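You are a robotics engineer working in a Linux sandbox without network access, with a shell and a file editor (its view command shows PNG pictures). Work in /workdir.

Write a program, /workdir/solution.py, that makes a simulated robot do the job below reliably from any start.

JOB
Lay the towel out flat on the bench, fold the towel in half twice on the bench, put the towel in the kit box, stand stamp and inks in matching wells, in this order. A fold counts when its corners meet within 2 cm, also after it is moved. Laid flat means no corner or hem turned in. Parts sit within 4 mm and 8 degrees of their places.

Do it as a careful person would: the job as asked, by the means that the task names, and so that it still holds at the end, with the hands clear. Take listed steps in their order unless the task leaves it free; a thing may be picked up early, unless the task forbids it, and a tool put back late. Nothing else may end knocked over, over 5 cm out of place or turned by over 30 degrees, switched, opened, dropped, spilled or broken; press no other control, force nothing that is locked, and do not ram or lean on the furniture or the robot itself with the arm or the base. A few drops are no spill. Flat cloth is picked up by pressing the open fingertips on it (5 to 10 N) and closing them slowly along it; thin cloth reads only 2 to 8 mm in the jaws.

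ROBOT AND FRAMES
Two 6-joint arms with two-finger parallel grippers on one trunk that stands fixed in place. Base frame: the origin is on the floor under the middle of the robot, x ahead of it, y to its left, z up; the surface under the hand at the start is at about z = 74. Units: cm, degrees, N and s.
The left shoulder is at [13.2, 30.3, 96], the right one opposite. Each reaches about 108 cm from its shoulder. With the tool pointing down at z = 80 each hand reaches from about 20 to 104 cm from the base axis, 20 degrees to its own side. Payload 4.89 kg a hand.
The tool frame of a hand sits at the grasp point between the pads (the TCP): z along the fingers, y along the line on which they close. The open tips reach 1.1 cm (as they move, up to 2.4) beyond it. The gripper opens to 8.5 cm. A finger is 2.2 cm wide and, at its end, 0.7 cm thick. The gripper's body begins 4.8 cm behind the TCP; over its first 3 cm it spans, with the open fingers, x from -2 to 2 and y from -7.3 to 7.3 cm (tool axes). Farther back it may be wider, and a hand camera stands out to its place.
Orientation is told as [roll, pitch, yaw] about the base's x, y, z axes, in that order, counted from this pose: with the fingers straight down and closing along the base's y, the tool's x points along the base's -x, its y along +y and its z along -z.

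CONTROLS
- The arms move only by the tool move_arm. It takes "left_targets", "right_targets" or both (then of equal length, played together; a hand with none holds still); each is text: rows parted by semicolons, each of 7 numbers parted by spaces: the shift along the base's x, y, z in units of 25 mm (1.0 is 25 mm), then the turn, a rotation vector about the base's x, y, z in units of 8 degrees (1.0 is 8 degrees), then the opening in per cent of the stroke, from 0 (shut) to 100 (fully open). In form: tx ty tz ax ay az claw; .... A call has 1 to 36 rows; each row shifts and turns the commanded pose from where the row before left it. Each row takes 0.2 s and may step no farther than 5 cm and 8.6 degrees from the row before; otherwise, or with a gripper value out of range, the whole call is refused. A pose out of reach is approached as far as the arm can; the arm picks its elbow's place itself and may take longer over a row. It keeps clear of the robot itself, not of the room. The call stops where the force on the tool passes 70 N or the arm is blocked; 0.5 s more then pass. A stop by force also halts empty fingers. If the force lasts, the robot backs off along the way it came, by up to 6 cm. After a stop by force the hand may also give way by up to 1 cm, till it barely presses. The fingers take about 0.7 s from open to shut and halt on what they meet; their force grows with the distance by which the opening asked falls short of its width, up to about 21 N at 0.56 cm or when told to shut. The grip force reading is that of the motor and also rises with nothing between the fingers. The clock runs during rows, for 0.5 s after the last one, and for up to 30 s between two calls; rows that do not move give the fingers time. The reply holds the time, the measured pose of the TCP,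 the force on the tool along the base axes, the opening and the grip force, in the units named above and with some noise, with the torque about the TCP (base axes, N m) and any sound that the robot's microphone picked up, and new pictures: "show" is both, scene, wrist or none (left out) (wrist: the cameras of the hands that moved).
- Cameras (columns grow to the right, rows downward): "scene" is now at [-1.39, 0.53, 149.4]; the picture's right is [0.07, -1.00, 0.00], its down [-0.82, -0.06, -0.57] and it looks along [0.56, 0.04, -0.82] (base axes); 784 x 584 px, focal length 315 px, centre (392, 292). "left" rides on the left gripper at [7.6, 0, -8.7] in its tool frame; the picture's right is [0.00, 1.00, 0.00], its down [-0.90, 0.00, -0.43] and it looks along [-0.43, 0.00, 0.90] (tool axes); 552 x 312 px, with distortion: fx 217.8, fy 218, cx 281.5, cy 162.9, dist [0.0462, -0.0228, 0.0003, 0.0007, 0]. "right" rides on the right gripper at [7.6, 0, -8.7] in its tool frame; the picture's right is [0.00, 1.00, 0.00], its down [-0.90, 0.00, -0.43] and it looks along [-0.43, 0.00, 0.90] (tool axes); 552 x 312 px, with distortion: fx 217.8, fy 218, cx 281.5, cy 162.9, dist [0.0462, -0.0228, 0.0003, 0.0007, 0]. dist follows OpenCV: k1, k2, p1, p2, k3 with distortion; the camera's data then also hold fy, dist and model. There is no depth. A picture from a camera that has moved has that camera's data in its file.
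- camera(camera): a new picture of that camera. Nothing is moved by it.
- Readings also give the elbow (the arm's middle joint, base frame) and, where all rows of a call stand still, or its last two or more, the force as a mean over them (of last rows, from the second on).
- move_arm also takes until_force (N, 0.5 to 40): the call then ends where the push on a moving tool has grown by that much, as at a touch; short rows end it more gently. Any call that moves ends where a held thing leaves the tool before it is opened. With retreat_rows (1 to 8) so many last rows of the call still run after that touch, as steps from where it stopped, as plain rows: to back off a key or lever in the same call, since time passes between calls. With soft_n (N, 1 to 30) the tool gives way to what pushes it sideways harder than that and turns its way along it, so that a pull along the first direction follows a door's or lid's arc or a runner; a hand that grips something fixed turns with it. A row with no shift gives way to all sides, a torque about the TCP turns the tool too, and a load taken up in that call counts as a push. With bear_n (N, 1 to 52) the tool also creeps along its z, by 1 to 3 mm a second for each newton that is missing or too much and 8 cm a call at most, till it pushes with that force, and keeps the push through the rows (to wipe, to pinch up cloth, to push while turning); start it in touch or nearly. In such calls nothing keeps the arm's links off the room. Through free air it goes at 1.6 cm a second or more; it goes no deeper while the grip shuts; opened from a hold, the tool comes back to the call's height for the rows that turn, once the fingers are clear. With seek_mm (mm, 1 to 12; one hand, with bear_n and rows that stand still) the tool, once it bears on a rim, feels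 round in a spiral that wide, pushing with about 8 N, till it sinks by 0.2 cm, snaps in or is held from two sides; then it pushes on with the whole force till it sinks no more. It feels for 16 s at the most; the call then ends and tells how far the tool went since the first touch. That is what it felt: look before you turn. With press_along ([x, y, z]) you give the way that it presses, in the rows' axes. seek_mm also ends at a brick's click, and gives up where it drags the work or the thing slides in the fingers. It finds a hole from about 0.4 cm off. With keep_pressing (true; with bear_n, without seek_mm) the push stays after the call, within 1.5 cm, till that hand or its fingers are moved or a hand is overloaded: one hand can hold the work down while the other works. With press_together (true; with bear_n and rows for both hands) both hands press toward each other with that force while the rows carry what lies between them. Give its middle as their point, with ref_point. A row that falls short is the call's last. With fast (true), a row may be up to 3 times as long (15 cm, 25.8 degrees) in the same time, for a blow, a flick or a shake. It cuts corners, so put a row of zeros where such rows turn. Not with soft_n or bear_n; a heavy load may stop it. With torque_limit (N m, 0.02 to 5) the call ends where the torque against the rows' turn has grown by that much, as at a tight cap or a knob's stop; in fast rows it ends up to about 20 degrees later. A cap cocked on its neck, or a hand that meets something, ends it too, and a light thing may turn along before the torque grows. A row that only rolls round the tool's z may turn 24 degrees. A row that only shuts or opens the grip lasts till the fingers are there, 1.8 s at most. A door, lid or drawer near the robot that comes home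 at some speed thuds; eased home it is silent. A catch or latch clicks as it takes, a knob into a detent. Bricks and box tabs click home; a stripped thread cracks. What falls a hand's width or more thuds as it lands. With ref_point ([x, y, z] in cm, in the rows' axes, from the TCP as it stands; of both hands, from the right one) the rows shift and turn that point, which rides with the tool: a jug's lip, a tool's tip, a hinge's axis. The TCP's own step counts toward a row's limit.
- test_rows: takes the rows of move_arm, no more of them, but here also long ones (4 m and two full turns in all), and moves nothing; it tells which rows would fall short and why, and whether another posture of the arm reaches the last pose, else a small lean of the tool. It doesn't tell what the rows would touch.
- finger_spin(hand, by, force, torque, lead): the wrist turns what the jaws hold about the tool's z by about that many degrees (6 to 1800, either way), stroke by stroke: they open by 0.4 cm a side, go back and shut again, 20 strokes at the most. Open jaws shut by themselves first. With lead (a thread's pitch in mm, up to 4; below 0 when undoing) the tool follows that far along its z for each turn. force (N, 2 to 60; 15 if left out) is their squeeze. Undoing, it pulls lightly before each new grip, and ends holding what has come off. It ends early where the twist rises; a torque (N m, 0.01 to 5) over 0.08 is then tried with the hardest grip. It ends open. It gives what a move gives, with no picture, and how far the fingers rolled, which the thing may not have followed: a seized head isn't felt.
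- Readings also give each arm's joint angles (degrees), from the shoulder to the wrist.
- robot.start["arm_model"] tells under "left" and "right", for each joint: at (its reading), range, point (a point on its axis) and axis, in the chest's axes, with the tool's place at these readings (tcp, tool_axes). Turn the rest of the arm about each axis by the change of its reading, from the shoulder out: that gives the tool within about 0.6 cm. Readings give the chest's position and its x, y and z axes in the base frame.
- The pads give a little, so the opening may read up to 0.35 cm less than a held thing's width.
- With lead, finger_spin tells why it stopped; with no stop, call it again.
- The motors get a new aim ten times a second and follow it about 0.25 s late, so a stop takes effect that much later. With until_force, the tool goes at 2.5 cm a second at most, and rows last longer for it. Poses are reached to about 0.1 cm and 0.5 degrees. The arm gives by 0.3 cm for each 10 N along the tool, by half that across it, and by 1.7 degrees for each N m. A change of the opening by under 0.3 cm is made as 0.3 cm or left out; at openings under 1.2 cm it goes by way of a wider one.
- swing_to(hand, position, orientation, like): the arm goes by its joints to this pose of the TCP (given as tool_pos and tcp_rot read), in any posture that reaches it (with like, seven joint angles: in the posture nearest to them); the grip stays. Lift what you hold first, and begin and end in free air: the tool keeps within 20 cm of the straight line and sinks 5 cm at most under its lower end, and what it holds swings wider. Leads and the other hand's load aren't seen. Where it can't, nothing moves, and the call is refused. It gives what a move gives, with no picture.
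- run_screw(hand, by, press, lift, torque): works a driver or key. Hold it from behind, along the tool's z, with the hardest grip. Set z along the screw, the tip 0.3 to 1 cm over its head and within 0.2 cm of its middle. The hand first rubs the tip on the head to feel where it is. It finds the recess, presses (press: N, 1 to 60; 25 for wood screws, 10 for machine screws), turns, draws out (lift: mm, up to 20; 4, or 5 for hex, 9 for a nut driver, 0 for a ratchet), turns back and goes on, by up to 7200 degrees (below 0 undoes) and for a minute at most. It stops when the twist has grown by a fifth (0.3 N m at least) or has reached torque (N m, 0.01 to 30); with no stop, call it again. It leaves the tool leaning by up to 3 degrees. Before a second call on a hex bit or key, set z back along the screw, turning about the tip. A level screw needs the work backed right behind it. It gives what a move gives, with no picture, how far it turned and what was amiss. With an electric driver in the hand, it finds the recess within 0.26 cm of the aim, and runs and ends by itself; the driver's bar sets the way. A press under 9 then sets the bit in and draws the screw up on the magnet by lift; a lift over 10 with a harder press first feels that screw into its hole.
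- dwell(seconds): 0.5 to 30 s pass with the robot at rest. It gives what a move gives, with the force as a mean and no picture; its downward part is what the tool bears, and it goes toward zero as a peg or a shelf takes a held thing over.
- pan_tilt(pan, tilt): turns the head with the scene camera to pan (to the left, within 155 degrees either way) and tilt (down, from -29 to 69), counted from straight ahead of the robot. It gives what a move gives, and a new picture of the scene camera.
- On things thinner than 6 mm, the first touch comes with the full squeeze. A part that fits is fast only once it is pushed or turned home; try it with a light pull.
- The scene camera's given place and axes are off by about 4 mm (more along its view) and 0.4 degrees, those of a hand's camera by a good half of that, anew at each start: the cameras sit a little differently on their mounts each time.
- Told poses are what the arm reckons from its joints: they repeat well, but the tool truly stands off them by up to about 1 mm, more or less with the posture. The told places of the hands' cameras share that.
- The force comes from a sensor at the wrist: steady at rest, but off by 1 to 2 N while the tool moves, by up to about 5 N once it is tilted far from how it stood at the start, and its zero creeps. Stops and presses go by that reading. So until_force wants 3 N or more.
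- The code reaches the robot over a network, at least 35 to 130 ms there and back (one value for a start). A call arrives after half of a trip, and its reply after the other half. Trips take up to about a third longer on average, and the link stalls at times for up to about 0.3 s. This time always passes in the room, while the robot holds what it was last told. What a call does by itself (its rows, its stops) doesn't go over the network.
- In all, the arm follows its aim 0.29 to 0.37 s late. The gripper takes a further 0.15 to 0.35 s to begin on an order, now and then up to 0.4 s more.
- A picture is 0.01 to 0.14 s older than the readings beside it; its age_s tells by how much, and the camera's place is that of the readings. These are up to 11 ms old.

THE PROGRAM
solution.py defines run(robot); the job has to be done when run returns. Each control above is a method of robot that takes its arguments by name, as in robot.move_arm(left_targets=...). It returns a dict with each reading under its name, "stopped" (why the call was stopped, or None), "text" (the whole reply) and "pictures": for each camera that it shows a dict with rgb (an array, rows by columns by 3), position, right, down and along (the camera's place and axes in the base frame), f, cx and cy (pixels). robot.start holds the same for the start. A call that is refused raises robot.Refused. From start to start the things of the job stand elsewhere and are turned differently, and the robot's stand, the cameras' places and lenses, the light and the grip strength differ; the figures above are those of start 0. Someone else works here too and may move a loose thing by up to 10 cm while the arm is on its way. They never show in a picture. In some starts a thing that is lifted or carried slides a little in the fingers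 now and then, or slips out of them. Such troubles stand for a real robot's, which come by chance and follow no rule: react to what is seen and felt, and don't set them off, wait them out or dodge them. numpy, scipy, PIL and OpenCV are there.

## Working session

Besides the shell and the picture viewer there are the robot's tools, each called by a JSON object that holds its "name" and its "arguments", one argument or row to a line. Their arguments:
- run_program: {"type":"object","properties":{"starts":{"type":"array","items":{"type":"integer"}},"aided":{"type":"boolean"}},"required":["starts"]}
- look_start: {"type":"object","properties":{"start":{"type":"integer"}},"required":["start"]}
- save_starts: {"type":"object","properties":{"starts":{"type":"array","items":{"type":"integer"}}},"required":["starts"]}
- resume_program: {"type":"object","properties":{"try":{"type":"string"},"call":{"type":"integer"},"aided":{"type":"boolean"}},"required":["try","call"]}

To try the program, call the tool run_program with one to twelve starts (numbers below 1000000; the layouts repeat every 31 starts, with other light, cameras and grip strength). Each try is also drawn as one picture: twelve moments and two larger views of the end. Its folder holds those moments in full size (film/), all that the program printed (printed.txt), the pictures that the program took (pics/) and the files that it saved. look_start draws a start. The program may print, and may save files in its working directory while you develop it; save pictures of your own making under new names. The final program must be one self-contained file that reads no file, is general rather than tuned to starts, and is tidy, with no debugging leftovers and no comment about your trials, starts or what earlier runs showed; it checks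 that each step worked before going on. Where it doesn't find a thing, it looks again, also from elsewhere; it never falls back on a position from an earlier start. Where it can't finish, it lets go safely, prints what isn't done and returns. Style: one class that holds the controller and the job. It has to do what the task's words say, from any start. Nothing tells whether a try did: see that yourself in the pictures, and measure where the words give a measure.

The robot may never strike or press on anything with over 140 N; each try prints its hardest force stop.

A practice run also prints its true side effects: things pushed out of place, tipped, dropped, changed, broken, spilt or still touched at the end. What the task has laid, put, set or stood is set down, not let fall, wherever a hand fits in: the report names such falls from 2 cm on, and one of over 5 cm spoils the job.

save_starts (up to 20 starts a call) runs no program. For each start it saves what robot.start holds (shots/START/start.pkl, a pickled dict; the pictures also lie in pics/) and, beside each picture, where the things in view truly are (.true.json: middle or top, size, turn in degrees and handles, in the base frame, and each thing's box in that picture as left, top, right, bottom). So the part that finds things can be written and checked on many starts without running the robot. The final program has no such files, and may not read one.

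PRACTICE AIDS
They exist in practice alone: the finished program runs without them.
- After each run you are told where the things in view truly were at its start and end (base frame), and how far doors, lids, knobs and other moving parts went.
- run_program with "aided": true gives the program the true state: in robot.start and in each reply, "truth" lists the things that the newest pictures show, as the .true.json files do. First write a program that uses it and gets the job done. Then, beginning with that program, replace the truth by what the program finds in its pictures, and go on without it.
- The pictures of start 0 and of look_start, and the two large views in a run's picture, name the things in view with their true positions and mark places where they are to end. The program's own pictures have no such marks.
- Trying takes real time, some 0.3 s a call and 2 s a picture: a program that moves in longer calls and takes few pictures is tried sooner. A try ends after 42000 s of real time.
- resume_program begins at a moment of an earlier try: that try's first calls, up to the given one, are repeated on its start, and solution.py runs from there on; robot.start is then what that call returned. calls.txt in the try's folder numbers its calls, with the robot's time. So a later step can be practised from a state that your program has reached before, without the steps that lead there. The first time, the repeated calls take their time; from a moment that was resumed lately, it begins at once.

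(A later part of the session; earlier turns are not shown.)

```bash
cd /workdir && cat src/55_smooth.py src/40_towel_see.py
```

```text
    # ------------------------------------------------------------------ smoothing

    def smooth_out(self, shape):
        """Sweep out turned edges while that helps.  Gives the new outline."""
        before = np.inf
        while True:
            shape = self.scan(shape)
            flaws = self.flaws_over(shape, 0.75) if self.lies_open(shape) else []
            total = sum(flaw.size for flaw in flaws)
            if not 0 < total < 0.85 * before:
                return shape
            self.iron(flaws)
            before = total

    def lies_flat(self, shape, curl):
        """Whether nothing is turned in.  An edge that only curls upward may lack up to `curl`."""
        if not self.lies_open(shape):
            return False
        flaws = self.flaws_over(shape, FLAT_TOLERANCE)
        return all(flaw.depth < curl for flaw in flaws) and all(map(self.curls_up, flaws))

    def curls_up(self, flaw):
        """Whether an edge that falls short points outward: seen from inside, it fills its place."""
        hand, yaw = self.hands_for(flaw)[0], self.wrap(self.heading(flaw.out) + 90, 180)
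        self.travel({hand: self.overhead(hand, flaw.point - 17 * flaw.out, yaw)}, opening=STROKE)
        shape = self.silhouette([self.picture(hand)], flaw.point, 13, 0.07)
        return shape is not None and self.depth_in(shape.outline, flaw.point) > -0.5

    def hands_for(self, flaw):
        return HANDS if (flaw.point - self.site.centre) @ self.site.left > 0 else HANDS[::-1]

    def flaws_over(self, shape, size):
        return [flaw for flaw in self.flaws_of(shape) if flaw.size > size]

    def square_up(self, shape):
        """Stretch the shorter diagonal of a towel that is pulled askew.  Gives its new outline."""
        for _ in range(3):
            corners = self.box_round(shape).corners
            short, long = sorted((corners[[0, 2]], corners[[1, 3]]), key=lambda ends: self.gap(*ends))
            skew, way = self.gap(*long) - self.gap(*short), self.unit(short[0] - short[1])
            if skew < 0.6 or not any(
                    self.shove({hand: end + SIDE[hand] * np.outer([-inset, 0.45 + 0.4 * skew - inset], way)
                                for hand, end in zip(HANDS, short)}, rows=5) for inset in (4.5, 8, 12)):
                break
            shape = self.scan(shape)
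        return shape

    def well_placed(self, shape):
        """Whether an open towel lies clear on the bench, with room for the hands at its corners."""
        room = min(self.clearance(shape.outline).min(), self.on_bench(shape.outline).min() - 1)
        return self.gap(shape.centre, self.site.centre) < 1.5 or (
            room > 1.0 and all(self.plan_pair(pair, -side) for side, pair in self.corners_of(shape).items()))

    def flaws_of(self, shape):
        """Where an open towel's corners and sides should end, which way, and how much they lack."""
        box = self.box_round(shape)
        lacks = np.maximum(2 * [TOWEL_SHORT, TOWEL_LONG] - box.sides - 0.6, 0)
        for i, (corner, depth) in enumerate(zip(box.corners, box.missing)):
            along, back = self.unit(box.corners[[i - 3, i - 1]] - corner)
            out = -self.leftward(along)
            crease = shape.outline[np.linalg.norm(shape.outline - corner, axis=1) < 1.1 * depth + 0.1]
            size = np.clip(self.bluntness(shape.outline, corner, (along, back)), depth - 0.6, depth + 0.3)
            yield SimpleNamespace(point=corner, depth=depth, size=size,
                                  out=self.unit(corner - crease.mean(axis=0) + 0.3 * (out - along)))
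            way, notch = ((shape.outline - corner) @ np.column_stack([along, -out])).T
            lack = np.interp(way, [0, box.sides[i]], [lacks[i - 1], lacks[i - 3]])
            ends = np.linspace(5, box.sides[i] - 5, 3 + i % 2)
            for first, last in zip(ends, ends[1:]):
                own = (way > first) & (way < last) & (notch < 12)
                worst = np.argmax(np.where(own, notch - 0.05 * abs(way - (first + last) / 2), -np.inf))
                depth = notch[worst] + lack[worst]
                yield SimpleNamespace(point=corner + way[worst] * along + (lack[worst] + 0.3) * out,
                                      out=out, depth=depth + 0.3, size=0.7 * depth)

    def pressings(self, hand, points):
        """The ways for the shut fingertips to go from point to point on the bench without turning."""
        now, heading = self.pose(hand)[3], self.heading(points[1] - points[0])
        lean = 1.05 * max((self.leaned(hand, self.at(point, BENCH_Z + 2, 0.0))[4:6] for point in points),
                          key=np.linalg.norm)
        for turn in (-90, 90, 0, 180):
            pose = self.unwound(hand, self.at(points[0], BENCH_Z, heading + turn, lean))
            pose[2] += abs(self.turn_of(pose).as_matrix()[2, :2]) @ FINGERTIP_HALVES
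            last = self.shifted(pose, points[1] - points[0])
            if all(self.comfortable(hand, end, 0.4) and self.headroom(end, 0.0) > 0.6
                   for end in (pose, last)):
                yield SimpleNamespace(pose=pose, last=last,
                                      cost=(turn % 180 == 0) + abs(pose[3] - now) / 300)

    def iron(self, flaws):
        """Share flaws out between the hands, and work on two at a time where there is room."""
        queues = {hand: [] for hand in HANDS}
        for flaw in flaws:
            for hand in self.hands_for(flaw):
                stands = list(self.ironing_stands(hand, flaw))
                if stands:
                    queues[hand].append(stands)
                    break
        while any(queues.values()):
            options = {hand: queue[0] for hand, queue in queues.items() if queue}
            stands = self.cheapest(options, STROKE) or self.cheapest(dict([options.popitem()]), STROKE)
            self.iron_at(stands)
            for hand in stands:
                queues[hand].pop(0)

    def ironing_stands(self, hand, flaw):
        """The poses in which a hand's wide open fingers straddle a turned edge."""
        crease, behind = flaw.point - flaw.depth * flaw.out, max(3.7 - flaw.depth, flaw.depth - 1.2)
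        for swing in (0, 20, -20, 38, -38):
            out = self.toward(self.heading(flaw.out) + swing)
            for pose in self.stances(hand, crease - behind * out, out, 0.0, 6.0):
                cost = abs(swing) + np.hypot(*pose[4:6]) + abs(pose[3] - self.pose(hand)[3]) / 30
                yield SimpleNamespace(pose=pose, out=out, cost=cost, flaw=flaw)

    def iron_at(self, stands):
        """Pin the cloth with one finger, and sweep it outward with the other."""
        roll = self.roll_over(-HOVER, 1.2)
        self.touch_down({hand: stand.pose - [*3.0 * stand.out, 0, 0, *roll * stand.out]
                         for hand, stand in stands.items()}, dict.fromkeys(stands, 1.2))
        self.stroke({hand: stand.out for hand, stand in stands.items()}, 7.2, 5, (1, 8, 4), -HOVER)
        self.lift(stands, 7, step=1.5, opening=STROKE)

    def slide(self, shape):
        """Press on both ends of the open towel and slide it onto the site.  False if it can't."""
        corners = self.box_round(shape).corners
        middle, left = corners.mean(axis=0), self.unit([1, 1, -1, -1] @ corners)
        leading = np.sign((self.site.centre - middle) @ self.site.ahead)
        for lead, half in product((9 * leading, 0, -9 * leading), (18, 13)):
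            if self.shove({hand: [middle - lead * self.leftward(left) + SIDE[hand] * half * left,
                                  self.on_site(lead, SIDE[hand] * half)] for hand in HANDS}):
                self.laid = [self.on_site(*np.array([-self.leftward(left), left]) @ (place - middle))
                             for place in self.laid]
                self.towel_near = self.site.centre
                return True
        return False

    def shove(self, tracks, rows=13):
        """Press shut fingertips on the cloth and slide them from point to point, if the arms can."""
        stands = self.cheapest({hand: list(self.pressings(hand, track)) for hand, track in tracks.items()}, 0.0)
        if stands:
            self.travel({hand: self.raised(stand.pose, 0.9) for hand, stand in stands.items()},
                        over=BENCH_Z + 8, opening=0.0)
            self.play({hand: self.pose(hand) + np.outer([0, 1, 1], stand.last - stand.pose)
                       for hand, stand in stands.items()}, [4, rows, 1], bear_n=4, press_along=[0, 0, -1])
            self.lift(stands, 7)
        return bool(stands)
    # ------------------------------------------------------------------ seeing the towel

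    def cloth_layers(self, picture):
        """The picture repainted in three layers: what is not wood, what surely is, and the stripes."""
        rgb = cv2.GaussianBlur(picture.rgb, (0, 0), 0.9)
        warmth = self.warmth(rgb)
        calm = cv2.GaussianBlur(warmth, (0, 0), 1.0)
        wood = ndimage.binary_erosion(calm > WOOD_WARMTH - 0.11)
        seeds = np.int32(wood + 2 * ndimage.binary_erosion(calm < WOOD_WARMTH - 0.28))
        relief = np.dstack([100 + 350 * warmth, 120 * np.log(rgb[..., 2] + 30) - 430, 0 * warmth])
        labels = cv2.watershed(np.uint8(np.clip(relief, 0, 255)), seeds)[1:-1, 1:-1]
        cloth = np.pad((labels == 2) + 0.5 * (labels < 0), 1, mode="edge")
        layers = np.float32(np.dstack([cloth, wood, np.log(picture.rgb[..., 0] + 10)]))
        return self.changed(picture, rgb=layers)

    def silhouette(self, pictures, near, half, cell):
        """The towel's outline from above, and where it runs out of sight; None if it isn't seen."""
        grid = self.grid_around(near, half, cell, BENCH_Z + 0.25)
        inside = self.on_bench(grid.points)
        cloth, weights, weave = 0.0, 0.0, 0.0
        for picture in pictures:
            layers, valid = self.sample(self.cloth_layers(picture), grid.points)
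            top = np.uint8(inside > 3.5)
            wood = cv2.findNonZero(np.uint8(valid & (layers[..., 1] > 0.5) & (inside > -4)))
            if wood is not None:
                cv2.fillConvexPoly(top, cv2.convexHull(wood), 1)
            ray = grid.points - picture.position
            weight = valid * ray[..., 2] ** 4 / (ray ** 2).sum(axis=2) ** 4
            cloth += weight * layers[..., 0] * top
            weights += weight
            weave += weight * self.weave_of(layers, cell)
        mask = ndimage.binary_fill_holes(self.largest(self.tidied(cloth > 0.5 * weights, 1, 1)))
        area = mask.sum() * cell ** 2
        if area < 0.7 * half:
            return None
        contour = max(cv2.findContours(np.uint8(mask), cv2.RETR_EXTERNAL, cv2.CHAIN_APPROX_NONE)[0],
                      key=len)[:, 0, ::-1]
        outline = self.evened(grid.origin + cell * contour)
        unseen = np.pad(weights[1:-1, 1:-1] == 0, 1, constant_values=True)
        unseen = np.float32(ndimage.binary_dilation(unseen, iterations=4))
        return SimpleNamespace(outline=outline, cut=self.read(grid, unseen, outline) > 0, area=area,
                               centre=grid.points[mask][:, :2].mean(axis=0), grid=grid,
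                               pictures=pictures,
                               weave=ndimage.gaussian_filter(weave, 1.5 / cell))

    def weave_of(self, layers, cell):
        """Which way the stripes run, as complex numbers whose phase is four times their angle."""
        slope = np.dstack(np.gradient(cv2.GaussianBlur(layers[..., 2], (0, 0), 0.2 / cell))) @ [1, 1j]
        within = cv2.erode(np.uint8(layers[..., 0] > 0.5), self.disc(round(0.9 / cell)))
        return within * abs(slope) * np.exp(4j * np.angle(slope))

    def runs_with_weave(self, shape, start, end):
        """Near 1 if the stripes beside a line follow it all the way, as by an uncovered hem."""
        line, aside = np.linspace(start, end, 24)[3:-3], self.leftward(self.unit(end - start))
        weave = self.read(shape.grid, shape.weave, [line + 2.5 * aside, line - 2.5 * aside])
        agreement = weave * np.exp(-4j * np.radians(self.heading(end - start)))
        return float((agreement.real / (abs(weave) + 0.03 * abs(weave).max() + 1e-30)).mean(axis=1).max())

    @staticmethod
    def evened(contour):
        """A closed contour, smoothed, running anticlockwise in even steps."""
        if cv2.contourArea(np.float32(contour), oriented=True) < 0:
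            contour = contour[::-1]
        contour = ndimage.gaussian_filter1d(contour, 1.0, axis=0, mode="wrap")
        contour = np.vstack([contour, contour[0]])
        way = np.concatenate([[0], np.cumsum(np.linalg.norm(np.diff(contour, axis=0), axis=1))])
        steps = np.arange(0, way[-1], OUTLINE_STEP)
        return np.column_stack([np.interp(steps, way, column) for column in contour.T])

    def tips_of(self, shape):
        """The points of an outline, each with its outward way and how like a corner it is."""
        def arms(length):
            count = round(length / OUTLINE_STEP)
            return (self.unit(np.roll(shape.outline, sign * count, axis=0) - shape.outline)
                    for sign in (1, -1))

        def angles(length):
            back, on = arms(length)
            return np.degrees(np.arctan2(*back.T[::-1]) - np.arctan2(*on.T[::-1])) % 360

        angle = (angles(1.4) + angles(3.0)) / 2
        out = self.unit(np.subtract(*arms(3.0)) @ [[0, 1], [-1, 0]])
        span = round(5 / OUTLINE_STEP)
        peaks = ((angle == ndimage.minimum_filter1d(angle, span, mode="wrap")) & (angle < 160)
                 & ~ndimage.maximum_filter1d(shape.cut, span, mode="wrap"))
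        return [SimpleNamespace(point=shape.outline[i], out=out[i], angle=angle[i], hem=None,
                                blunt=np.clip((0.6 * angle[i] + 0.4 * wide - 100) / 25, 0, 3))
                for i, wide in zip(np.flatnonzero(peaks), angles(8.0)[peaks])]

    def look_at(self, target, distance, yaws=(-90, 0, 90)):
        """A picture of a place on the bench, by the left hand unless that is far from it."""
        spans = {hand: self.gap(target, self.arms[hand].base) for hand in HANDS}
        hand = "left" if 30 < spans["left"] < max(85, spans["right"] + 8) else "right"
        self.travel({hand: self.viewpoint(hand, target, distance, yaws)}, opening=STROKE)
        return self.picture(hand)

    def find_towel(self, distance=52):
        """The whole outline of the towel, from as many pictures as that takes."""
        near = self.towel_near
        for _ in range(2):
            pictures, target = [], near + [0.0, (distance - 36) / 2]
            for _ in range(4):
                pictures.append(self.look_at(target, distance))
                shape = self.silhouette(pictures, near, 55, 0.15)
                if shape is None or shape.cut.sum() < 4:
                    break
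                hidden = shape.outline[shape.cut]
                worst = max(hidden, key=lambda p: min(self.gap(p, one.position) for one in pictures))
                target = 0.7 * worst + 0.3 * shape.centre
            if shape is not None:
                self.towel_near = shape.centre
                return shape
            near = self.map_room().towel
        raise RuntimeError("the towel was not found")

    def overhead(self, hand, point, yaw):
        """The pose whose camera stands straight above a point, or as nearly as the arm allows."""
        outward = self.unit(point - self.arms[hand].base[:2])
        for strain in range(50):
            pose = self.at(point, 0.0, yaw, 3 * min(strain, 12) * outward)
            pose[:3] = np.append(point - max(strain - 12, 0) * outward, BENCH_Z + 25)
            pose[:3] -= self.turn_of(pose).apply(CAMERA_MOUNT)
            if self.posture(hand, pose).spare > 1.2:
                break
        return pose

    def scan(self, shape):
        """An outline seen anew from above its corners, where raised cloth can't hide a gap."""
        pictures, hands_at = [], self.pose("left")[:2] + self.pose("right")[:2]
        for pair in sorted(self.corners_of(shape).values(),
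                           key=lambda pair: self.gap(pair["left"].point + pair["right"].point, hands_at)):
            self.travel({hand: self.overhead(hand, corner.point + corner.aside, self.site.angle - 90 * SIDE[hand])
                         for hand, corner in pair.items()}, opening=STROKE)
            pictures += map(self.picture, HANDS)
        return self.completed(pictures, shape.centre)

    def completed(self, pictures, near):
        """The outline in these close pictures, helped out by further ones where they miss a part."""
        shape = self.silhouette(pictures, near, 40, 0.1)
        if shape and not shape.cut.any():
            return shape
        shape = self.find_towel()
        return self.silhouette(pictures + shape.pictures, shape.centre, 40, 0.1) or shape

    def box_round(self, shape):
        """The rectangle along an outline's sides, anticlockwise from far left, and its flaws."""
        outline = shape.outline
        rough = self.evened_corners(cv2.boxPoints(cv2.minAreaRect(np.float32(outline))))
        sides = []
        for start, end in zip(rough, np.roll(rough, -1, axis=0)):
            along = self.unit(end - start)
            way, depth = ((outline - start) @ np.column_stack([along, self.leftward(along)])).T
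            own = (way > 3) & (way < self.gap(start, end) - 3) & (depth < min(depth.max() / 2, 6))
            points = np.float32(outline[own] if own.sum() > 9 else [start, end])
            sides.append(cv2.fitLine(points, cv2.DIST_HUBER, 0.2, 0.01, 0.01).reshape(2, 2))
        corners = np.array([self.crossing(sides[i - 1], sides[i]) for i in range(4)])
        far_left = (corners - shape.centre) @ (self.site.ahead + self.site.left)
        corners = np.roll(corners, -far_left.argmax(), axis=0)
        strays = [self.depth_in(corners, point) for point in outline]
        return SimpleNamespace(
            corners=corners, sides=np.linalg.norm(np.roll(corners, -1, axis=0) - corners, axis=1),
            missing=np.array([np.linalg.norm(outline - corner, axis=1).min() for corner in corners]),
            stray=np.abs(strays).max())

    @staticmethod
    def depth_in(polygon, point):
        return cv2.pointPolygonTest(np.float32(polygon), (float(point[0]), float(point[1])), True)

    @staticmethod
    def evened_corners(corners):
        return corners if cv2.contourArea(corners, oriented=True) > 0 else corners[::-1]

    @staticmethod
    def crossing(first, second):
        """Where two lines, each a direction and a point, meet."""
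        way = np.linalg.lstsq(np.column_stack([first[0], -second[0]]), second[1] - first[1],
                              rcond=None)[0]
        return np.array(first[1] + way[0] * first[0], float)

    def corners_of(self, shape):
        """The corners of the rectangle round an outline, as tips by side and by hand."""
        box, corners = self.box_round(shape), {NEAR: {}, FAR: {}}
        for rank, (side, hand) in enumerate(((FAR, "left"), (NEAR, "left"),
                                             (NEAR, "right"), (FAR, "right"))):
            before, point, after = box.corners[(rank + np.arange(-1, 2)) % 4]
            aside, ahead = self.unit(point - np.roll([before, after], rank, axis=0))
            corners[side][hand] = SimpleNamespace(point=point, aside=aside, ahead=ahead,
                                                  out=self.unit(aside + ahead), hem=None,
                                                  size=box.missing[rank])
        return corners

    def misfit(self, shape, short, long):
        """How far an outline is from a rectangle of this size: in width, length and corners."""
        box = self.box_round(shape)
        errors = abs(np.sort(box.sides) - [short, short, long, long])
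        return np.array([errors[:2].max(), errors[2:].max(), max(box.stray, *box.missing)])

    def bluntness(self, outline, corner, ways):
        """How far an outline stays from where the two hems next to a corner would meet."""
        hems = []
        for axes in permutations(ways):
            along, across = ((outline - corner) @ np.column_stack(axes)).T
            near = outline[(along > 2.6) & (along < 8) & (abs(across) < 2.2)]
            if len(near) < 5:
                return np.inf
            hems.append(cv2.fitLine(np.float32(near), cv2.DIST_L2, 0, 0.01, 0.01).reshape(2, 2))
        return np.linalg.norm(outline - self.crossing(*hems), axis=1).min()
```

```bash
cd /workdir && cat src/60_fold.py
```

```text
    # ------------------------------------------------------------------ folding and boxing
    # Both hands pinch up the ends of a crease and lift it, so that the two halves hang side by
    # side.  Drawn along as they come down, the hems trail out evenly and lie on each other.

    def checked(self, shape, long, tolerance):
        """The outline of the folded towel, which has to be a clean rectangle of this length."""
        if (self.misfit(shape, PAD_SHORT, long) > tolerance).any():
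            raise RuntimeError("its corners don't meet")
        return shape

    def crease_of(self, shape, heading, layers):
        """The line to lift an outline by, across the side that runs most nearly along a heading."""
        corners = self.box_round(shape).corners
        sides = np.roll(corners, -1, axis=0) - corners
        sides = (sides - np.roll(sides, 2, axis=0)) / 2
        heading += self.wrap(self.heading(max(sides, key=np.linalg.norm)) - heading, 90)
        length, width = ((sides @ self.toward(heading + turn)).max() for turn in (0, 90))
        return self.crease_at(corners.mean(axis=0), heading, length, width, layers)

    def crease_at(self, centre, heading, length, width, layers):
        """The line to lift a towel by: its middle line, or its last crease once it has four layers.

        Of the depth that the towel will have behind that line, a drop hangs from the fingertips.
        """
        ahead, depth = (length / 2 - CREASE_BITES[4], length) if layers == 4 else (0.0, length / 2)
        return SimpleNamespace(middle=centre + ahead * self.toward(heading), heading=heading,
                               layers=layers, sense=int(layers == 4), width=width, depth=depth, sidestep=0.0, hem=1,
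                               inset=HEM_INSETS[0],
                               span=width - 2 * GRIP_INSETS[layers], drop=depth - CREASE_BITES[layers])

    def crease_after(self, plan):
        """The next line to lift the towel by, once it is halved as planned."""
        crease, turn = plan.crease, 90 * (plan.crease.layers == 1)
        return self.crease_at(self.middle_on(crease, plan.berth), plan.berth.heading + turn,
                              crease.width, crease.depth, 2 * crease.layers)

    def middle_on(self, crease, berth):
        return berth.end + (crease.depth / 2 - crease.drop) * self.toward(berth.heading)

    def fold_lengthwise(self, shape):
        """Fold the flat towel into a long strip.  Gives the crease for the second fold."""
        missing = self.box_round(shape).missing
        plan = self.plan_lift(self.crease_of(shape, self.site.angle, 1))
        self.pick_up(plan, self.pinch_ridge)
        self.fly(plan)
        self.find_box()
        self.mark_obstacles()
        shape = self.checked(self.find_towel(), TOWEL_LONG, ROUGH_TOLERANCE)
        crease = self.crease_of(shape, self.crease_after(plan).heading, 2)
        self.press_strip(crease)
        # The fuller of the two upper corners is the one to go underneath: it is less apt to turn in.
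        crease.sense = np.sign(missing @ [1, -1, 1, -1])
        return self.scan_strip(crease, STRIP_TOLERANCE)

    def out_to_hem(self, crease, shape):
        """The crease, made longer so that it ends on the hem."""
        out = crease.hem * self.toward(crease.heading + 90)
        more = self.rim(shape, crease.middle + crease.span / 2 * out, out) - crease.inset
        return self.changed(crease, middle=crease.middle + more / 2 * out, span=crease.span + more,
                            sidestep=crease.sidestep + crease.hem * more / 2)

    def rim(self, shape, point, out):
        """How far out an outline passes a point."""
        along, across = ((shape.outline[~shape.cut] - point) @ np.column_stack([self.leftward(out), out])).T
        across = across[(abs(along) < 2.5) & (abs(across) < 6)]
        if not len(across):
            raise RuntimeError("the towel is not where it was")
        return float(np.median(across))

    def scan_strip(self, crease, tolerance):
        """The crease across the strip, found anew from straight above both of its ends."""
        way = self.toward(crease.heading % 180)
        self.travel({hand: self.overhead(hand, crease.middle + SIDE[hand] * PAD_LONG * way,
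                                         self.heading(-SIDE[hand] * way)) for hand in HANDS}, opening=STROKE)
        shape = self.checked(self.completed(list(map(self.picture, HANDS)), crease.middle),
                             TOWEL_LONG, tolerance)
        return self.out_to_hem(self.changed(self.crease_of(shape, crease.heading, 2), sense=crease.sense), shape)

    def press_strip(self, crease):
        """Dab along the strip's folded side, so that it stays sharp."""
        way = self.toward(crease.heading % 180)
        middle = crease.middle + (crease.width / 2 - DAB_INSET) * self.toward(crease.heading - 90)
        for along in DABS:
            self.dab({hand: middle + (along + SIDE[hand] * 11.6) * way for hand in HANDS}, way, 0.08)
        self.lift(HANDS, 5)

    def dab(self, spots, way, height):
        """Press the cloth down to a height with the open fingertips, round a spot for each hand."""
        stands = self.cheapest({hand: list(self.dabbing_stands(hand, spot, way, height))
                                for hand, spot in spots.items()}, WIDE_OPENING)
        if stands is None:
            return
        if any(abs(stand.pose - self.pose(hand)).max() > 7.5 for hand, stand in stands.items()):
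            self.travel({hand: self.raised(stand.pose, 2.6) for hand, stand in stands.items()}, opening=WIDE_OPENING)
        self.play({hand: [self.shifted(self.pose(hand), z=stand.pose[2] + 2.6),
                          *(self.raised(stand.pose, by) for by in (2.6, 0.6, 0, 0))]
                   for hand, stand in stands.items()}, [1, 2, 1, 1, 2])

    def dabbing_stands(self, hand, point, way, height):
        """The poses in which both open fingertips bear on the cloth round a point."""
        for pose in self.stances(hand, point, way, 0.0, WIDE_OPENING):
            sloping, _, upright = abs(self.turn_of(pose).as_matrix()[2])
            pose[2] += FINGERTIP_HALVES[0] * sloping - self.shortening(WIDE_OPENING) * upright + height
            yield SimpleNamespace(pose=pose, cost=np.hypot(*pose[4:6]) + abs(pose - self.pose(hand))[3:].sum() / 2)

    def fold_across(self, crease):
        """Fold the strip in half.  Gives the crease to carry it by."""
        plan = self.take_strip(crease)
        self.fly(plan)
        shape = self.checked(self.find_towel(36), PAD_LONG, PAD_TOLERANCE)
        # The loose corners splay out as they hang, so their side gets more room in the box.
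        crease = self.crease_of(shape, plan.berth.heading, 4)
        return self.out_to_hem(self.changed(crease, hem=plan.sense, sidestep=-0.4 * plan.sense), shape)

    def take_strip(self, crease):
        """Pinch up the strip's middle until both hems stay in the jaws.  Gives the plan to follow."""
        for inset in HEM_INSETS:
            plan = self.plan_lift(self.changed(crease, inset=inset))
            if self.pick_up(plan, self.pinch_ridge):
                return plan
            self.move({hand: [self.shifted(self.pose(hand), z=BENCH_Z + 1)] for hand in HANDS}, step=1.0)
            self.release_ridge(3.0)
            self.stretch(crease)
            crease = self.scan_strip(crease, ROUGH_TOLERANCE)
        raise RuntimeError("the towel's lower layer would not stay in the jaws")

    def stretch(self, crease):
        """Draw a ridge flat again, from as far out on both sides of it as the arms can."""
        way = self.toward(crease.heading % 180)
        for reach in (17, 13, 10):
            if self.shove({hand: crease.middle + SIDE[hand] * np.outer([reach, reach + 3.3], way)
                           for hand in HANDS}, rows=6):
                break

    def box_towel(self, crease):
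        """Lift the folded towel by its last crease into the bay, and see that it lies inside."""
        self.find_box()
        plan = self.plan_lift(crease)
        self.pick_up(plan, self.pinch_crease)
        self.fly(plan)
        self.find_box()
        shape = self.checked(self.find_towel(36), PAD_LONG, BOXED_TOLERANCE)
        if self.depth_in_bay(shape.outline).min() < -1.5:
            raise RuntimeError("the towel hangs over the wall of the box")

    def berths_for(self, crease):
        """Places to lay a crease, the handiest first."""
        if crease.layers == 4:
            return self.berths_in_bay()
        berths = [*self.berths_at_brink(crease), *self.berths_by_box(crease), *self.berths_on_bench(crease)]
        return sorted(berths, key=lambda berth: berth.trouble)[:15]

    def berths_in_bay(self):
        """The ways into the bay: over a wall, or else straight down."""
        return [SimpleNamespace(end=self.box.bay + (BAY_REACH - CREASE_BITES[4]) * way, heading=self.heading(way),
                                floor=TRAY_Z, profile=OVER_WALL[skip:], trouble=6.0 * skip + self.drift(way))
                for skip in (0, 1) for way in (-self.box.along, self.box.along)]

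    def drift(self, way):
        """What speaks against drawing cloth over the box's wall this way: the box follows a little."""
        return max((self.box.centre - self.box_home) @ way, 0) ** 2

    def berths_at_brink(self, crease):
        """Berths onto which the towel is drawn over the near edge of the bench."""
        out, brink = self.bench.edges[2]
        if -brink < BRINK_ROOM:
            return []
        ends = (brink - crease.drop - 2.5 - crease.layers) * out + np.outer(np.arange(-60, 60), self.leftward(out))
        return self.rated(crease, ends, self.heading(-out), OVER_BRINK, crease.drop - 1)

    def berths_by_box(self, crease):
        """Berths onto which the strip is drawn out of the bay, over a wall."""
        for way, half in zip((self.box.along, self.box.across), BAY_HALVES * (crease.layers == 2)):
            if half:
                ends = self.box.bay + np.outer([half + crease.drop + 4.0], way)
                yield from self.rated(crease, ends, self.heading(way), OVER_WALL, crease.drop - 2, 1 + self.drift(way))

    def berths_on_bench(self, crease):
        """Berths with no edge before them, where the lowest layer is apt to end a little short."""
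        ends = self.bench.grid.points[::3, ::3, :2].reshape(-1, 2)
        ends = ends[(np.linalg.norm(ends - crease.middle, axis=1) < 45) & (self.elbow_room(ends) > 0)]
        for turn in range(-180, 180, 15):
            trouble = 3.0 * crease.layers + (self.wrap(turn, 180) / (90 * crease.layers)) ** 2
            yield from self.rated(crease, ends, crease.heading + turn, WITH_SWING, crease.drop + 12, trouble)

    def rated(self, crease, ends, heading, profile, run, trouble=0.0):
        """The berths at the best of these ends, by their room over a run and their reach."""
        way, along = self.toward(heading), self.toward(heading + 90)
        bite, (right, side_wall) = crease.depth - crease.drop, self.bench.edges[3]
        patch = (PATCH * [run + bite, crease.width] + [(bite - run) / 2, 0]) @ [way, along]
        again = self.middle_on(crease, SimpleNamespace(end=ends, heading=heading))
        margins = [self.elbow_room(ends[:, None] + patch).min(axis=1) - 2.5]
        for hand, arm in self.arms.items():
            own = ends + SIDE[hand] * along[1] * crease.span / 2 * along - arm.base[:2]
            spans = np.linalg.norm([own, own - (crease.drop + profile[0][1]) * way], axis=2)
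            margins += [*0.6 * (100 - spans), *0.6 * (spans - NEAREST_HOLD),
                        0.5 * (92 - np.linalg.norm(again - arm.base[:2], axis=1)),
                        side_wall - (own + arm.base[:2]) @ right - 20]
        trouble += (np.exp(-0.6 * np.array(margins)).sum(axis=0)
                    + np.linalg.norm(ends - run * way - crease.middle, axis=1) / 300)
        for _ in range(3 if crease.layers == 1 else 1):
            best = trouble.argmin()
            if margins[0][best] > -2:
                yield SimpleNamespace(end=ends[best], heading=heading, floor=BENCH_Z, profile=profile,
                                      trouble=trouble[best])
            trouble[np.linalg.norm(ends - ends[best], axis=1) < 4] = np.inf

    @staticmethod
    def strain(hold):
        return sum(grip.cost for grip in hold.values())

    def holds_on(self, crease):
        """The ways for both hands to stand on the ends of a crease, the most upright first."""
        line, holds = np.array([*crease.middle, BENCH_Z + 1.0, crease.heading, 0.0]), []
        for side in (1, -1):
            ways = [[list(self.posed(hand, self.first_leanings(crease, side * SIDE[hand], turn), line))
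                     for turn in (-90, 90)] for hand in HANDS]
            holds += [self.cheapest(dict(zip(HANDS, options)), RIDGE_OPENING) for options in product(*ways)]
        return sorted(filter(None, holds), key=self.strain)

    @staticmethod
    def first_leanings(crease, end, turn):
        """The ways to pinch one end of a crease, with the fingers leaning along it."""
        slack = 14 if crease.layers > 1 and end == crease.hem else 20
        return [SimpleNamespace(offset=end * crease.span / 2, turn=turn, lean=lean, pinched=lean, tilt=0,
                                cost=(lean / slack) ** 2, pose=None) for lean in range(-35, 36, 7)]

    def next_leanings(self, grip, wish):
        """The ways to go on from a grip: leaning nearly as it pinched, and tilted nearly as wished."""
        for bend, tilt in product((0, -9, 9, -18, 18), grip.tilt + np.arange(-30, 31, 10)):
            cost = (bend / 12) ** 2 + ((tilt - wish) / (45 - abs(wish) / 2)) ** 2 + ((tilt - grip.tilt) / 70) ** 2
            yield self.changed(grip, lean=grip.pinched + bend, tilt=tilt, cost=cost)

    def posed(self, hand, grips, line):
        """Those of these grips on a line (x, y, z, heading) that the arm can take, with their poses."""
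        way = self.toward(line[3])
        along = self.leftward(way)
        for grip in grips:
            upright = self.at(line[:2] + grip.offset * along, line[2], line[3] + grip.turn, grip.lean * along)
            tilting = self.turn_of(self.at(line, 0.0, 0.0, -grip.tilt * way))
            pose = self.unwound(hand, self.pose_of(upright[:3], tilting * self.turn_of(upright)))
            if self.manageable(hand, pose, grip.pose):
                yield self.changed(grip, pose=pose)

    def flight(self, crease, berth, turn):
        """The lines by which a crease rises, turns by this much on its way, and lands on a berth."""
        way, heading = self.toward(berth.heading), crease.heading + turn
        sense = np.sign(way @ self.toward(heading))
        end = berth.end + crease.sidestep * self.toward(heading + 90)
        landing = [[*end - (back * crease.drop + more_back) * way,
                    berth.floor + up * crease.drop + more_up, heading, sense * tilt]
                   for back, more_back, up, more_up, tilt in berth.profile]
        count = int(max(abs(turn) / 22, self.gap(crease.middle, landing[0]) / 14)) + 1
        lines = np.linspace([*crease.middle, 0.0, crease.heading, 0.0], landing[0], 4 * count + 1)
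        under = lines[:, :2] + np.multiply.outer(np.linspace(-0.5, 0.5, 7) * crease.span, self.toward(lines[:, 3] + 90).T)
        lines[:, 2] = ndimage.maximum_filter1d(self.ground(under, 3.5).max(axis=0), 7) + crease.drop + 2
        return np.vstack([lines[::4], landing])

    def plan_lift(self, crease):
        plan = self.easiest_lift(crease, 60.0, crease.layers < 4)
        if plan is None:
            raise RuntimeError("the two hands can't carry the towel from where it lies")
        return plan

    def easiest_lift(self, crease, budget, look_ahead):
        """The way to lift and lay a crease that is easiest, counting the lift to follow; or None."""
        best, firsts = None, self.holds_on(crease)
        for berth in self.berths_for(crease):
            for plan in self.flights(crease, berth, firsts, budget):
                if look_ahead and plan.cost < budget:
                    sequel = self.easiest_lift(self.crease_after(plan), min(budget - plan.cost, 25.0), False)
                    plan.cost += sequel.cost + self.narrowness(sequel.crease) if sequel else 25.0
                if plan.cost < budget:
                    best, budget = plan, 0.9 * plan.cost - 0.3
        return best

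    def narrowness(self, crease):
        """What speaks against a crease's place: a little off it, the hands might find no hold."""
        return sum(3.0 for way in self.toward(np.arange(0, 360, 90)).T
                   if not self.holds_on(self.changed(crease, middle=crease.middle + 2.5 * way)))

    def flights(self, crease, berth, firsts, budget):
        """The series of holds that take a crease to a berth.

        Their sense is 1 if the half that lies ahead of the crease comes to lie underneath, else -1.
        """
        turns = {sense: self.wrap(berth.heading - crease.heading + 90 * (1 - sense)) for sense in (1, -1)}
        for (sense, turn), first in product(turns.items(), firsts):
            holds, lines = [first], self.flight(crease, berth, turn)
            cost = berth.trouble + 2 * self.strain(first) + (turn / 120) ** 2 + 4.0 * (sense == -crease.sense)
            cost += 2.0 * (lines[:, 2].max() > TRAY_Z + STAMP_HEIGHT + crease.drop)
            while cost < budget and len(holds) <= len(lines) and abs(turn) < 150:
                line = lines[len(holds) - 1]
                holds.append(self.cheapest({hand: list(self.posed(hand, self.next_leanings(grip, line[4]), line))
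                                            for hand, grip in holds[-1].items()}, 1.0))
                cost += self.strain(holds[-1]) / 3 if holds[-1] else np.inf
            if cost < budget and len(holds) > len(lines):
                yield SimpleNamespace(cost=cost, holds=holds, crease=crease, berth=berth, sense=sense)

    def pick_up(self, plan, grasp):
        """Grasp a crease and raise it a little.  True if the jaws hold just its layers."""
        crease, grips = plan.crease, plan.holds[0]
        stands = {hand: grip.pose for hand, grip in grips.items()}
        bounds = dict.fromkeys(HANDS, (FIRM, STROKE))
        if crease.layers > 1:
            hand = max(grips, key=lambda hand: grips[hand].offset * crease.hem)
            stands[hand], bounds[hand] = self.stand_on_hem(hand, stands[hand], crease), FOURFOLD
        self.close_in(stands, RIDGE_OPENING)
        grasp(stands, crease)

        def kept():
            return all(least < self.width(hand) < most for hand, (least, most) in bounds.items())

        if kept():
            self.play({hand: 2 * [self.raised(self.pose(hand), 2.0)] for hand in HANDS}, [3, 8])
        return kept()

    def stand_on_hem(self, hand, pose, crease):
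        """The pose for a pinch on the hems, made exact by a close look."""
        out, view = crease.hem * self.toward(crease.heading + 90), self.overhead(hand, pose[:2], pose[3])
        if np.hypot(*view[4:6]) > 6.5:
            view = self.viewpoint(hand, pose[:2], 25, [pose[3]])
        self.travel({hand: view}, over=BENCH_Z + 6, opening=STROKE)
        shape = self.silhouette([self.picture(hand)], pose, 30, 0.1) or self.find_towel()
        inset = crease.inset + np.interp(pose[4:6] @ out, (-21, 0, 21), (0.4, 0, -0.7))
        return self.shifted(pose, (self.rim(shape, pose[:2], out) - inset) * out)

    def fly(self, plan):
        """Lift the crease that the hands have pinched, and lay it on its berth."""
        height = max(BENCH_Z + 6, *(self.pose(hand)[2] + 1 for hand in HANDS))
        self.go({hand: [self.at(self.pose(hand), height, grip.pose[3], grip.pose[4:6])]
                 for hand, grip in plan.holds[0].items()}, step=1.0)
        if min(map(self.width, HANDS)) < FIRM:
            raise RuntimeError("a hand has not got hold of the towel")
        paths = {hand: np.array([hold[hand].pose for hold in plan.holds]) for hand in HANDS}
        share = TAUTNESS[plan.crease.layers] + self.gap(*map(self.pose, HANDS)) / plan.crease.span - 1
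        stretch = share / 2 * (paths["left"] - paths["right"]) * [1, 1, 0, 0, 0, 0]
        paths = {hand: path + SIDE[hand] * stretch for hand, path in paths.items()}
        count = len(plan.berth.profile)
        self.carry({hand: path[1:-count] for hand, path in paths.items()}, step=2.0, ease=6)
        self.towel_near = self.middle_on(plan.crease, plan.berth)
        land = self.swing_down if plan.berth.profile is WITH_SWING else self.draw_down
        land({hand: path[-count:] for hand, path in paths.items()})
        self.release_ridge(1.8 if plan.crease.layers == 1 else 5.0)

    def swing_down(self, paths):
        """Swing the hems back as they come down: landing upright, the lowest would turn under."""
        swings = {hand: [high + (low - high) * [ahead, ahead, down, ahead, ahead, ahead] for ahead, down in SWING]
                  for hand, (high, low, *_) in paths.items()}
        self.carry({hand: [paths[hand][0], swing[0]] for hand, swing in swings.items()}, step=1.6, ease=5)
        self.play({hand: self.pose(hand) + swing[1:] - swing[0] for hand, swing in swings.items()},
                  [1] * (len(SWING) - 1), fast=True)
        self.draw_down({hand: path[2:] for hand, path in paths.items()})

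    def draw_down(self, paths):
        self.carry(paths, step=1.6, ease=3)

    def pinch_ridge(self, poses, crease):
        """Press the open fingertips on the cloth and push it up between them."""
        self.go({hand: [self.shifted(pose, z=BENCH_Z + 2.5)] for hand, pose in poses.items()},
                opening=2 * CREASE_BITES[crease.layers])
        self.settle(poses)
        self.stroke(dict.fromkeys(poses, np.zeros(2)), 0.0, RIDGE_FORCE, (4, 9, 3))

    def pinch_crease(self, poses, crease):
        """Pin all four layers down with one finger, and sweep the crease up to it with the other."""
        way, opening = self.toward(crease.heading), CREASE_BITES[4] + 1.0
        roll = self.roll_over(PAD_THICKNESS, opening)
        poses = {hand: pose + [*opening / 2 * way, 0, 0, *-roll * way] for hand, pose in poses.items()}
        self.go({hand: [self.shifted(pose, z=BENCH_Z + 3)] for hand, pose in poses.items()}, opening=opening)
        self.settle(poses)
        self.stroke(dict.fromkeys(poses, way), 0.0, RIDGE_FORCE, (4, 9, 3), PAD_THICKNESS)

    def release_ridge(self, opening):
        self.set_jaws(HANDS, 1.8)
        self.back_out(opening)
```

```bash
cd /workdir && cat src/70_parts.py; cat tmp/fake.py
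```

```text
    # ------------------------------------------------------------------ stamp and inks

    def view_from(self, point, height, yaw):
        """A picture by the right hand, with its camera straight above a point."""
        pose = self.at(point + 7.6 * self.toward(yaw), BENCH_Z + height, yaw)
        self.travel({"right": pose}, over=BENCH_Z + min(height, 12))
        return self.picture("right")

    def edge_slopes(self, picture, grid):
        """Softly normalised brightness gradients on a level plane, away from the pots."""
        rgb, valid = self.sample(picture, grid.points)
        inked = np.max([self.ink_strength(rgb, ink) for ink in INKS], axis=0) > 0
        usable = ndimage.binary_erosion(valid & ~self.tidied(inked, 10), iterations=3)
        light = cv2.GaussianBlur(np.log(rgb.sum(axis=2) + 30), (0, 0), 0.08 / grid.cell)
        slopes = np.dstack(np.gradient(light, grid.cell)) * usable[..., None]
        return slopes / (np.linalg.norm(slopes, axis=2, keepdims=True) + 0.15)

    def stamp_in(self, pictures, near, half):
        """Middle and yaw of the stamp: where block, knob and green dot fit in all pictures."""
        cell, yaws = 0.1, np.arange(-45, 45, 3)
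        dot, block, knob = (self.grid_around(near, half, cell, TRAY_Z + height)
                            for height in (1.5, BLOCK_HEIGHT, STAMP_HEIGHT - 0.9))

        def beside(layer, by):
            shift = np.float32([[1, 0, -by[1] / cell], [0, 1, -by[0] / cell]])
            return cv2.warpAffine(np.float32(layer), shift, layer.shape[::-1])

        def square_fit(slopes, yaw):
            sides = []
            for out in (self.toward(yaw), self.toward(yaw + 90)):
                end = np.round(17 * self.leftward(out)[::-1]).astype(int)
                line = cv2.line(np.zeros((41, 41), np.float32), 20 - end, 20 + end, 1)
                edge = np.sqrt(abs(cv2.filter2D(slopes @ out, -1, line / line.sum())))
                sides += [beside(edge, sign * STAMP_SIDE / 2 * out) for sign in (-1, 1)]
            return np.mean(sides, axis=0) ** 2

        fit, green = 0.0, 0.0
        for picture in pictures:
            slopes = self.edge_slopes(picture, knob)
            fit += np.mean([beside(abs(slopes @ out) - abs(slopes @ self.leftward(out)),
                                   KNOB_RADIUS * out)
                            for out in map(self.toward, range(0, 360, 15))], axis=0)
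            slopes = self.edge_slopes(picture, block)
            fit = fit + np.array([square_fit(slopes, yaw) for yaw in yaws])
            rgb, valid = self.sample(picture, dot.points)
            mask = valid & (self.ink_strength(cv2.blur(rgb, (3, 3)), "green") > -0.15)
            pots = cv2.dilate(np.uint8(self.tidied(mask, 13)), self.disc(12)) > 0
            green = np.maximum(green, cv2.blur(np.float32(mask & ~pots), (9, 9)))
        fit = fit / len(pictures) + 0.3 * np.array(
            [np.max([beside(green, STAMP_SIDE / 2 * self.toward(yaw + turn))
                     for turn in (0, 90, 180, 270)], axis=0) for yaw in yaws])
        fit[:, self.depth_in_box(block.points) > -1] = 0
        best = np.unravel_index(fit.argmax(), fit.shape)
        return (block.points[best[1:]][:2], yaws[best[0]], fit[best])

    def find_stamp(self):
        near = self.parts["stamp"]
        for height, half in ((10, 9), (16, 16), (10, 9)):
            pictures = [self.view_from(near + aside, height, 90.0)
                        for aside in ((6, -9), (-6, -9), (0, -1))]
            middle, yaw, fit = self.stamp_in(pictures, near, half)
            if fit > 0.68:
                if self.gap(middle, near) < 3:
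                    return middle, yaw
                near = middle
        raise RuntimeError("the stamp was not found")

    def find_pot(self, ink):
        near = self.parts[ink]
        for height, yaw in ((9, 0.0), (28, 90.0), (9, 0.0), (38, 45.0), (9, 0.0)):
            picture = self.view_from(near - (height > 9) * 6 * self.toward(yaw), height, yaw)
            grid = self.grid_around(near, height, 0.04 if height == 9 else 0.1, TRAY_Z + POT_HEIGHT)
            cap = self.round_things(picture, grid, ink, CAP_RADIUS, False)
            if cap is not None:
                if height == 9 and self.gap(cap, near) < 1.2:
                    return cap
                near = cap
        raise RuntimeError(f"the {ink} pot was not found")

    def find_well(self, name):
        """Look straight down on a well's ring; the stamp's well lies beyond the red one."""
        for _ in range(3):
            ink = "red" if name == "stamp" else name
            ring = self.box.wells[ink]
            picture = self.view_from(ring, 9, self.heading(self.box.along))
            found = self.round_things(picture, self.grid_around(ring, 5, 0.03, WELL_Z), ink,
                                      RING_RADIUS, True)
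            if found is not None and self.gap(found, ring) < 0.6:
                return self.box.wells[name] + found - ring
            self.find_box()
        raise RuntimeError(f"the well for the {name} was not found")

    def finger_room(self, name, yaw):
        """How far from a part's middle the fingers are clear of other parts and box walls."""
        for reach in np.arange(2.0, 5.0, 0.2):
            fingers = self.parts[name] + np.outer([-reach, reach], self.toward(yaw + 90))
            if (abs(self.depth_in_box(fingers)).min() < 0.5
                    or any(self.gap(finger, place) < 2.1 for finger in fingers
                           for other, place in self.parts.items() if other != name)):
                break
        return reach

    def clasp(self, point, height, yaw, size, play=2.0):
        """Come down round a part and shut the right hand.  True if it feels the right size."""
        pose = self.at(point, TRAY_Z + height, yaw)
        self.travel({"right": self.shifted(pose, z=TRAY_Z + 7)}, over=TRAY_Z + 7, opening=size + play)
        return self.move({"right": [pose]}, step=1.0, until_force=5) and self.squeeze(size)

    def squeeze(self, size):
        openings = [*np.linspace(self.opening["right"], size - 0.6, 6)[1:], 0, 0]
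        self.opening["right"] = 0.0
        self.send({"right": [[0, 0, 0.004 * (-1) ** row, 0, 0, 0, 100 * opening / STROKE]
                             for row, opening in enumerate(openings)]})
        return abs(self.width("right") - size + 0.05) < 0.3

    def let_go_of_part(self, z=TRAY_Z + 9):
        self.set_jaws(["right"], min(self.width("right") + 0.7, STROKE))
        self.go({"right": [self.shifted(self.pose("right"), z=z)]}, step=2.0)

    def pick_stamp(self):
        """Square the block to the hand, then grip the knob with the tips resting on the block."""
        self.parts["stamp"], yaw = self.find_stamp()
        upright = self.heading(self.box.along)
        yaw = upright + self.wrap(yaw - upright, 90)
        yaw, crosswise = sorted((yaw, yaw + 90), key=lambda a: -min(self.finger_room("stamp", a), 3.8))
        if self.finger_room("stamp", crosswise) > 3.1:
            self.clasp(self.parts["stamp"], 1.6, crosswise, STAMP_SIDE, play=1.1)
            self.parts["stamp"] = self.pose("right")[:2]
            self.let_go_of_part()
        if not self.clasp(self.parts["stamp"], 1.2, yaw, STAMP_SIDE):
            return False
        pose = self.pose("right")
        self.let_go_of_part(TRAY_Z + BLOCK_HEIGHT + 0.9)
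        self.set_jaws(["right"], 2 * KNOB_RADIUS + 0.45)
        self.move({"right": [self.shifted(pose, z=TRAY_Z + BLOCK_HEIGHT - 0.8)]}, step=0.2, until_force=3)
        return self.squeeze(2 * KNOB_RADIUS)

    def pick_pot(self, ink):
        self.parts[ink] = self.find_pot(ink)
        yaw = max(self.heading(self.box.along) + np.array([0, 20, -20, 45, -45, 90]),
                  key=lambda a: min(self.finger_room(ink, a), 3.8))
        return self.clasp(self.parts[ink], GRIP_HEIGHT[ink], yaw, 2 * CAP_RADIUS)

    def set_down(self, name, goal):
        """Carry the held part just clear of all else, and lower it until it touches."""
        start = self.pose("right")
        way = np.linspace(start[:2], goal[:2], 20)
        tops = [PART_HEIGHT[other] for other, place in self.parts.items()
                if other != name and np.linalg.norm(way - place, axis=1).min() < 5.2]
        z = TRAY_Z + GRIP_HEIGHT[name] + max([BOX_DEPTH, *tops]) + 1.3
        self.go({"right": [self.shifted(start, z=z)]}, step=2.0)
        self.go({"right": [self.shifted(goal, z=z)]}, step=3.0)
        self.move({"right": [self.shifted(goal, z=goal[2] + 2.5), self.shifted(goal, z=goal[2] - 0.8)]},
                  step=0.35, until_force=3.5)

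    def insert(self, name, well):
        """Put the held part into its well; if it won't go in, put it back where it stood."""
        home = self.pose("right")
        deep = TRAY_Z + GRIP_HEIGHT[name] + 0.8
        self.set_down(name, self.at(well, TRAY_Z + GRIP_HEIGHT[name], self.heading(self.box.along)))
        if self.pose("right")[2] > deep:
            self.send({"right": [[0] * 7] * 3}, bear_n=6, seek_mm=3)
        if self.pose("right")[2] > deep:
            self.set_down(name, home)
            return False
        self.parts[name] = self.pose("right")[:2]
        return True

    def top_felt(self, point, expected):
        """The height at which the shut fingertips meet something under them."""
        pose = self.at(point, expected + 2.6, self.pose("right")[3])
        self.go({"right": [pose]}, opening=0.0)
        self.move({"right": [self.shifted(pose, z=expected - 0.8)]}, step=0.3, until_force=4)
        felt = self.pose("right")[2]
        self.go({"right": [self.shifted(pose, z=BENCH_Z + 10)]})
        return felt

    def seat(self, name):
        """Stand the stamp or a pot in its well, and feel that it is down."""
        top = TRAY_Z + PART_HEIGHT[name]
        for _ in range(5):
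            self.opening["right"] = STROKE
            well = self.find_well(name)
            held = self.pick_stamp() if name == "stamp" else self.pick_pot(name)
            try:
                placed = held and self.insert(name, well)
            except RuntimeError:
                placed, self.parts[name] = False, self.pose("right")[:2]
            self.let_go_of_part()
            if placed and abs(self.top_felt(self.parts[name], top) - top) < 0.3:
                self.done.append(name)
                return
        raise RuntimeError(f"the {name} is not in its well")

# smoke test of the motion code with a kinematic stand-in for the robot
import sys; sys.path.insert(0,'dev')
from off import *
def shp(j,c,u,L,W):
    v=j.leftward(u); K=[c+a*L/2*u+b*W/2*v for a,b in((1,1),(-1,1),(-1,-1),(1,-1))]
    o=j.evened(np.vstack([np.linspace(K[i],K[(i+1)%4],200)[:-1] for i in range(4)])); g=j.grid_around(c,40,1,74)
    return SimpleNamespace(outline=o,centre=c,area=L*W,cut=np.zeros(len(o),bool),pictures=[],grid=g,weave=np.ones((80,80),complex))
def fake(s):
    j=job(s); j.T=0; j.slack=2; j.low=99; j.W=0.19; j.least={2:.2,4:.25}; j.bites2=(3.4,); j.bites4=(4.,)
    def call(control,**k):
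        n=0; R={h:np.array([r.split() for r in k[h+'_targets'].split(';')],float) for h in HANDS if h+'_targets' in k}
        for h,r in R.items():
            assert len(r)<=36 and np.linalg.norm(r[:,:3],axis=1).max()<=(6 if 'fast' in k else 2) and np.linalg.norm(r[:,3:6],axis=1).max()<=8.6/8*(3 if 'fast' in k else 1),(len(r),r); n=len(r)
        for i in range(n):
            for h,r in R.items():
                j.state[h+'_tool_pos']=j.state[h+'_tool_pos']+2.5*r[i,:3]*(0.7 if 'until_force' in k else 1)
                j.state[h+'_tcp_rot']=(Rotation.from_rotvec(8*r[i,3:6],degrees=True)*Rotation.from_euler('xyz',j.state[h+'_tcp_rot'],degrees=True)).as_euler('xyz',degrees=True)
                j.state[h+'_grip_width']=max(r[i,6]*.085,.45)
            rb=j.room_between({h:j.pose(h) for h in HANDS})
            if rb<min(j.low-3,0.5): import traceback; print([f.name for f in traceback.extract_stack()][-7:-2],round(rb,1),j.pose("left"),j.pose("right"))
            j.low=min(j.low,rb)
        j.T+=n*.2+.5; j.state['stopped']=None; return {'stopped':None}
    j.call=call; j.picture=lambda c:None; j.find_box=lambda:None
    j.silhouette=lambda *a:j.shape
    j.towel_near=j.site.centre; j.park(*HANDS)
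    return j
if __name__=='__main__':
  import time
  I=lambda v:str(np.round(v).astype(int).tolist()).replace(' ','')
  for s in map(int,sys.argv[1:]):
    j=fake(s); j.shape=shp(j,j.on_site(0,0),j.site.left,47.3,34.4); o=[]
    j.W=.6; j.holding=lambda:[h for h in HANDS if j.opening[h]==0]; pl=j.plan_lift
    def plan(c):
        t=time.time(); p=pl(c)
        for q in [p]:
            H=q.holds; o.append('| '+{OVER_BRINK:'brink',OVER_WALL:'wall',WITH_SWING:'swing'}.get(q.berth.profile,'down')+'%s c%.1f s%d%d %ds '%(I([*q.berth.end,q.berth.heading]),q.cost,q.sense,q.crease.sense,time.time()-t)+I([H[0][h].lean for h in HANDS])+I([H[-1][h].tilt for h in HANDS]))
        return p
    j.plan_lift=plan; t=time.time()
    def find(d=52):
        a=47.3 if d>40 else 23.65
        j.shape=shp(j,j.towel_near+np.random.randn(2)*.6,j.toward(j.hd+90*(a>30)+np.random.randn()*(1 if a>30 else 4)),a,17.2); j.look_at(j.towel_near,d); return j.shape
    fly=j.fly
    def fl(p): j.hd=p.berth.heading; fly(p)
    j.find_towel=find; j.fly=fl
    try:
        c=j.fold_lengthwise(j.shape); st=dict(j.state)
        for c.sense in (1,):
            j.state=dict(st); j.box_towel(j.fold_across(c))
    except RuntimeError as e: o.append(str(e)[4:40]*('hangs' not in str(e)))
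    print(s,I(j.site.centre),round(j.T),round(time.time()-t),round(j.low,1),*o,flush=True)
```

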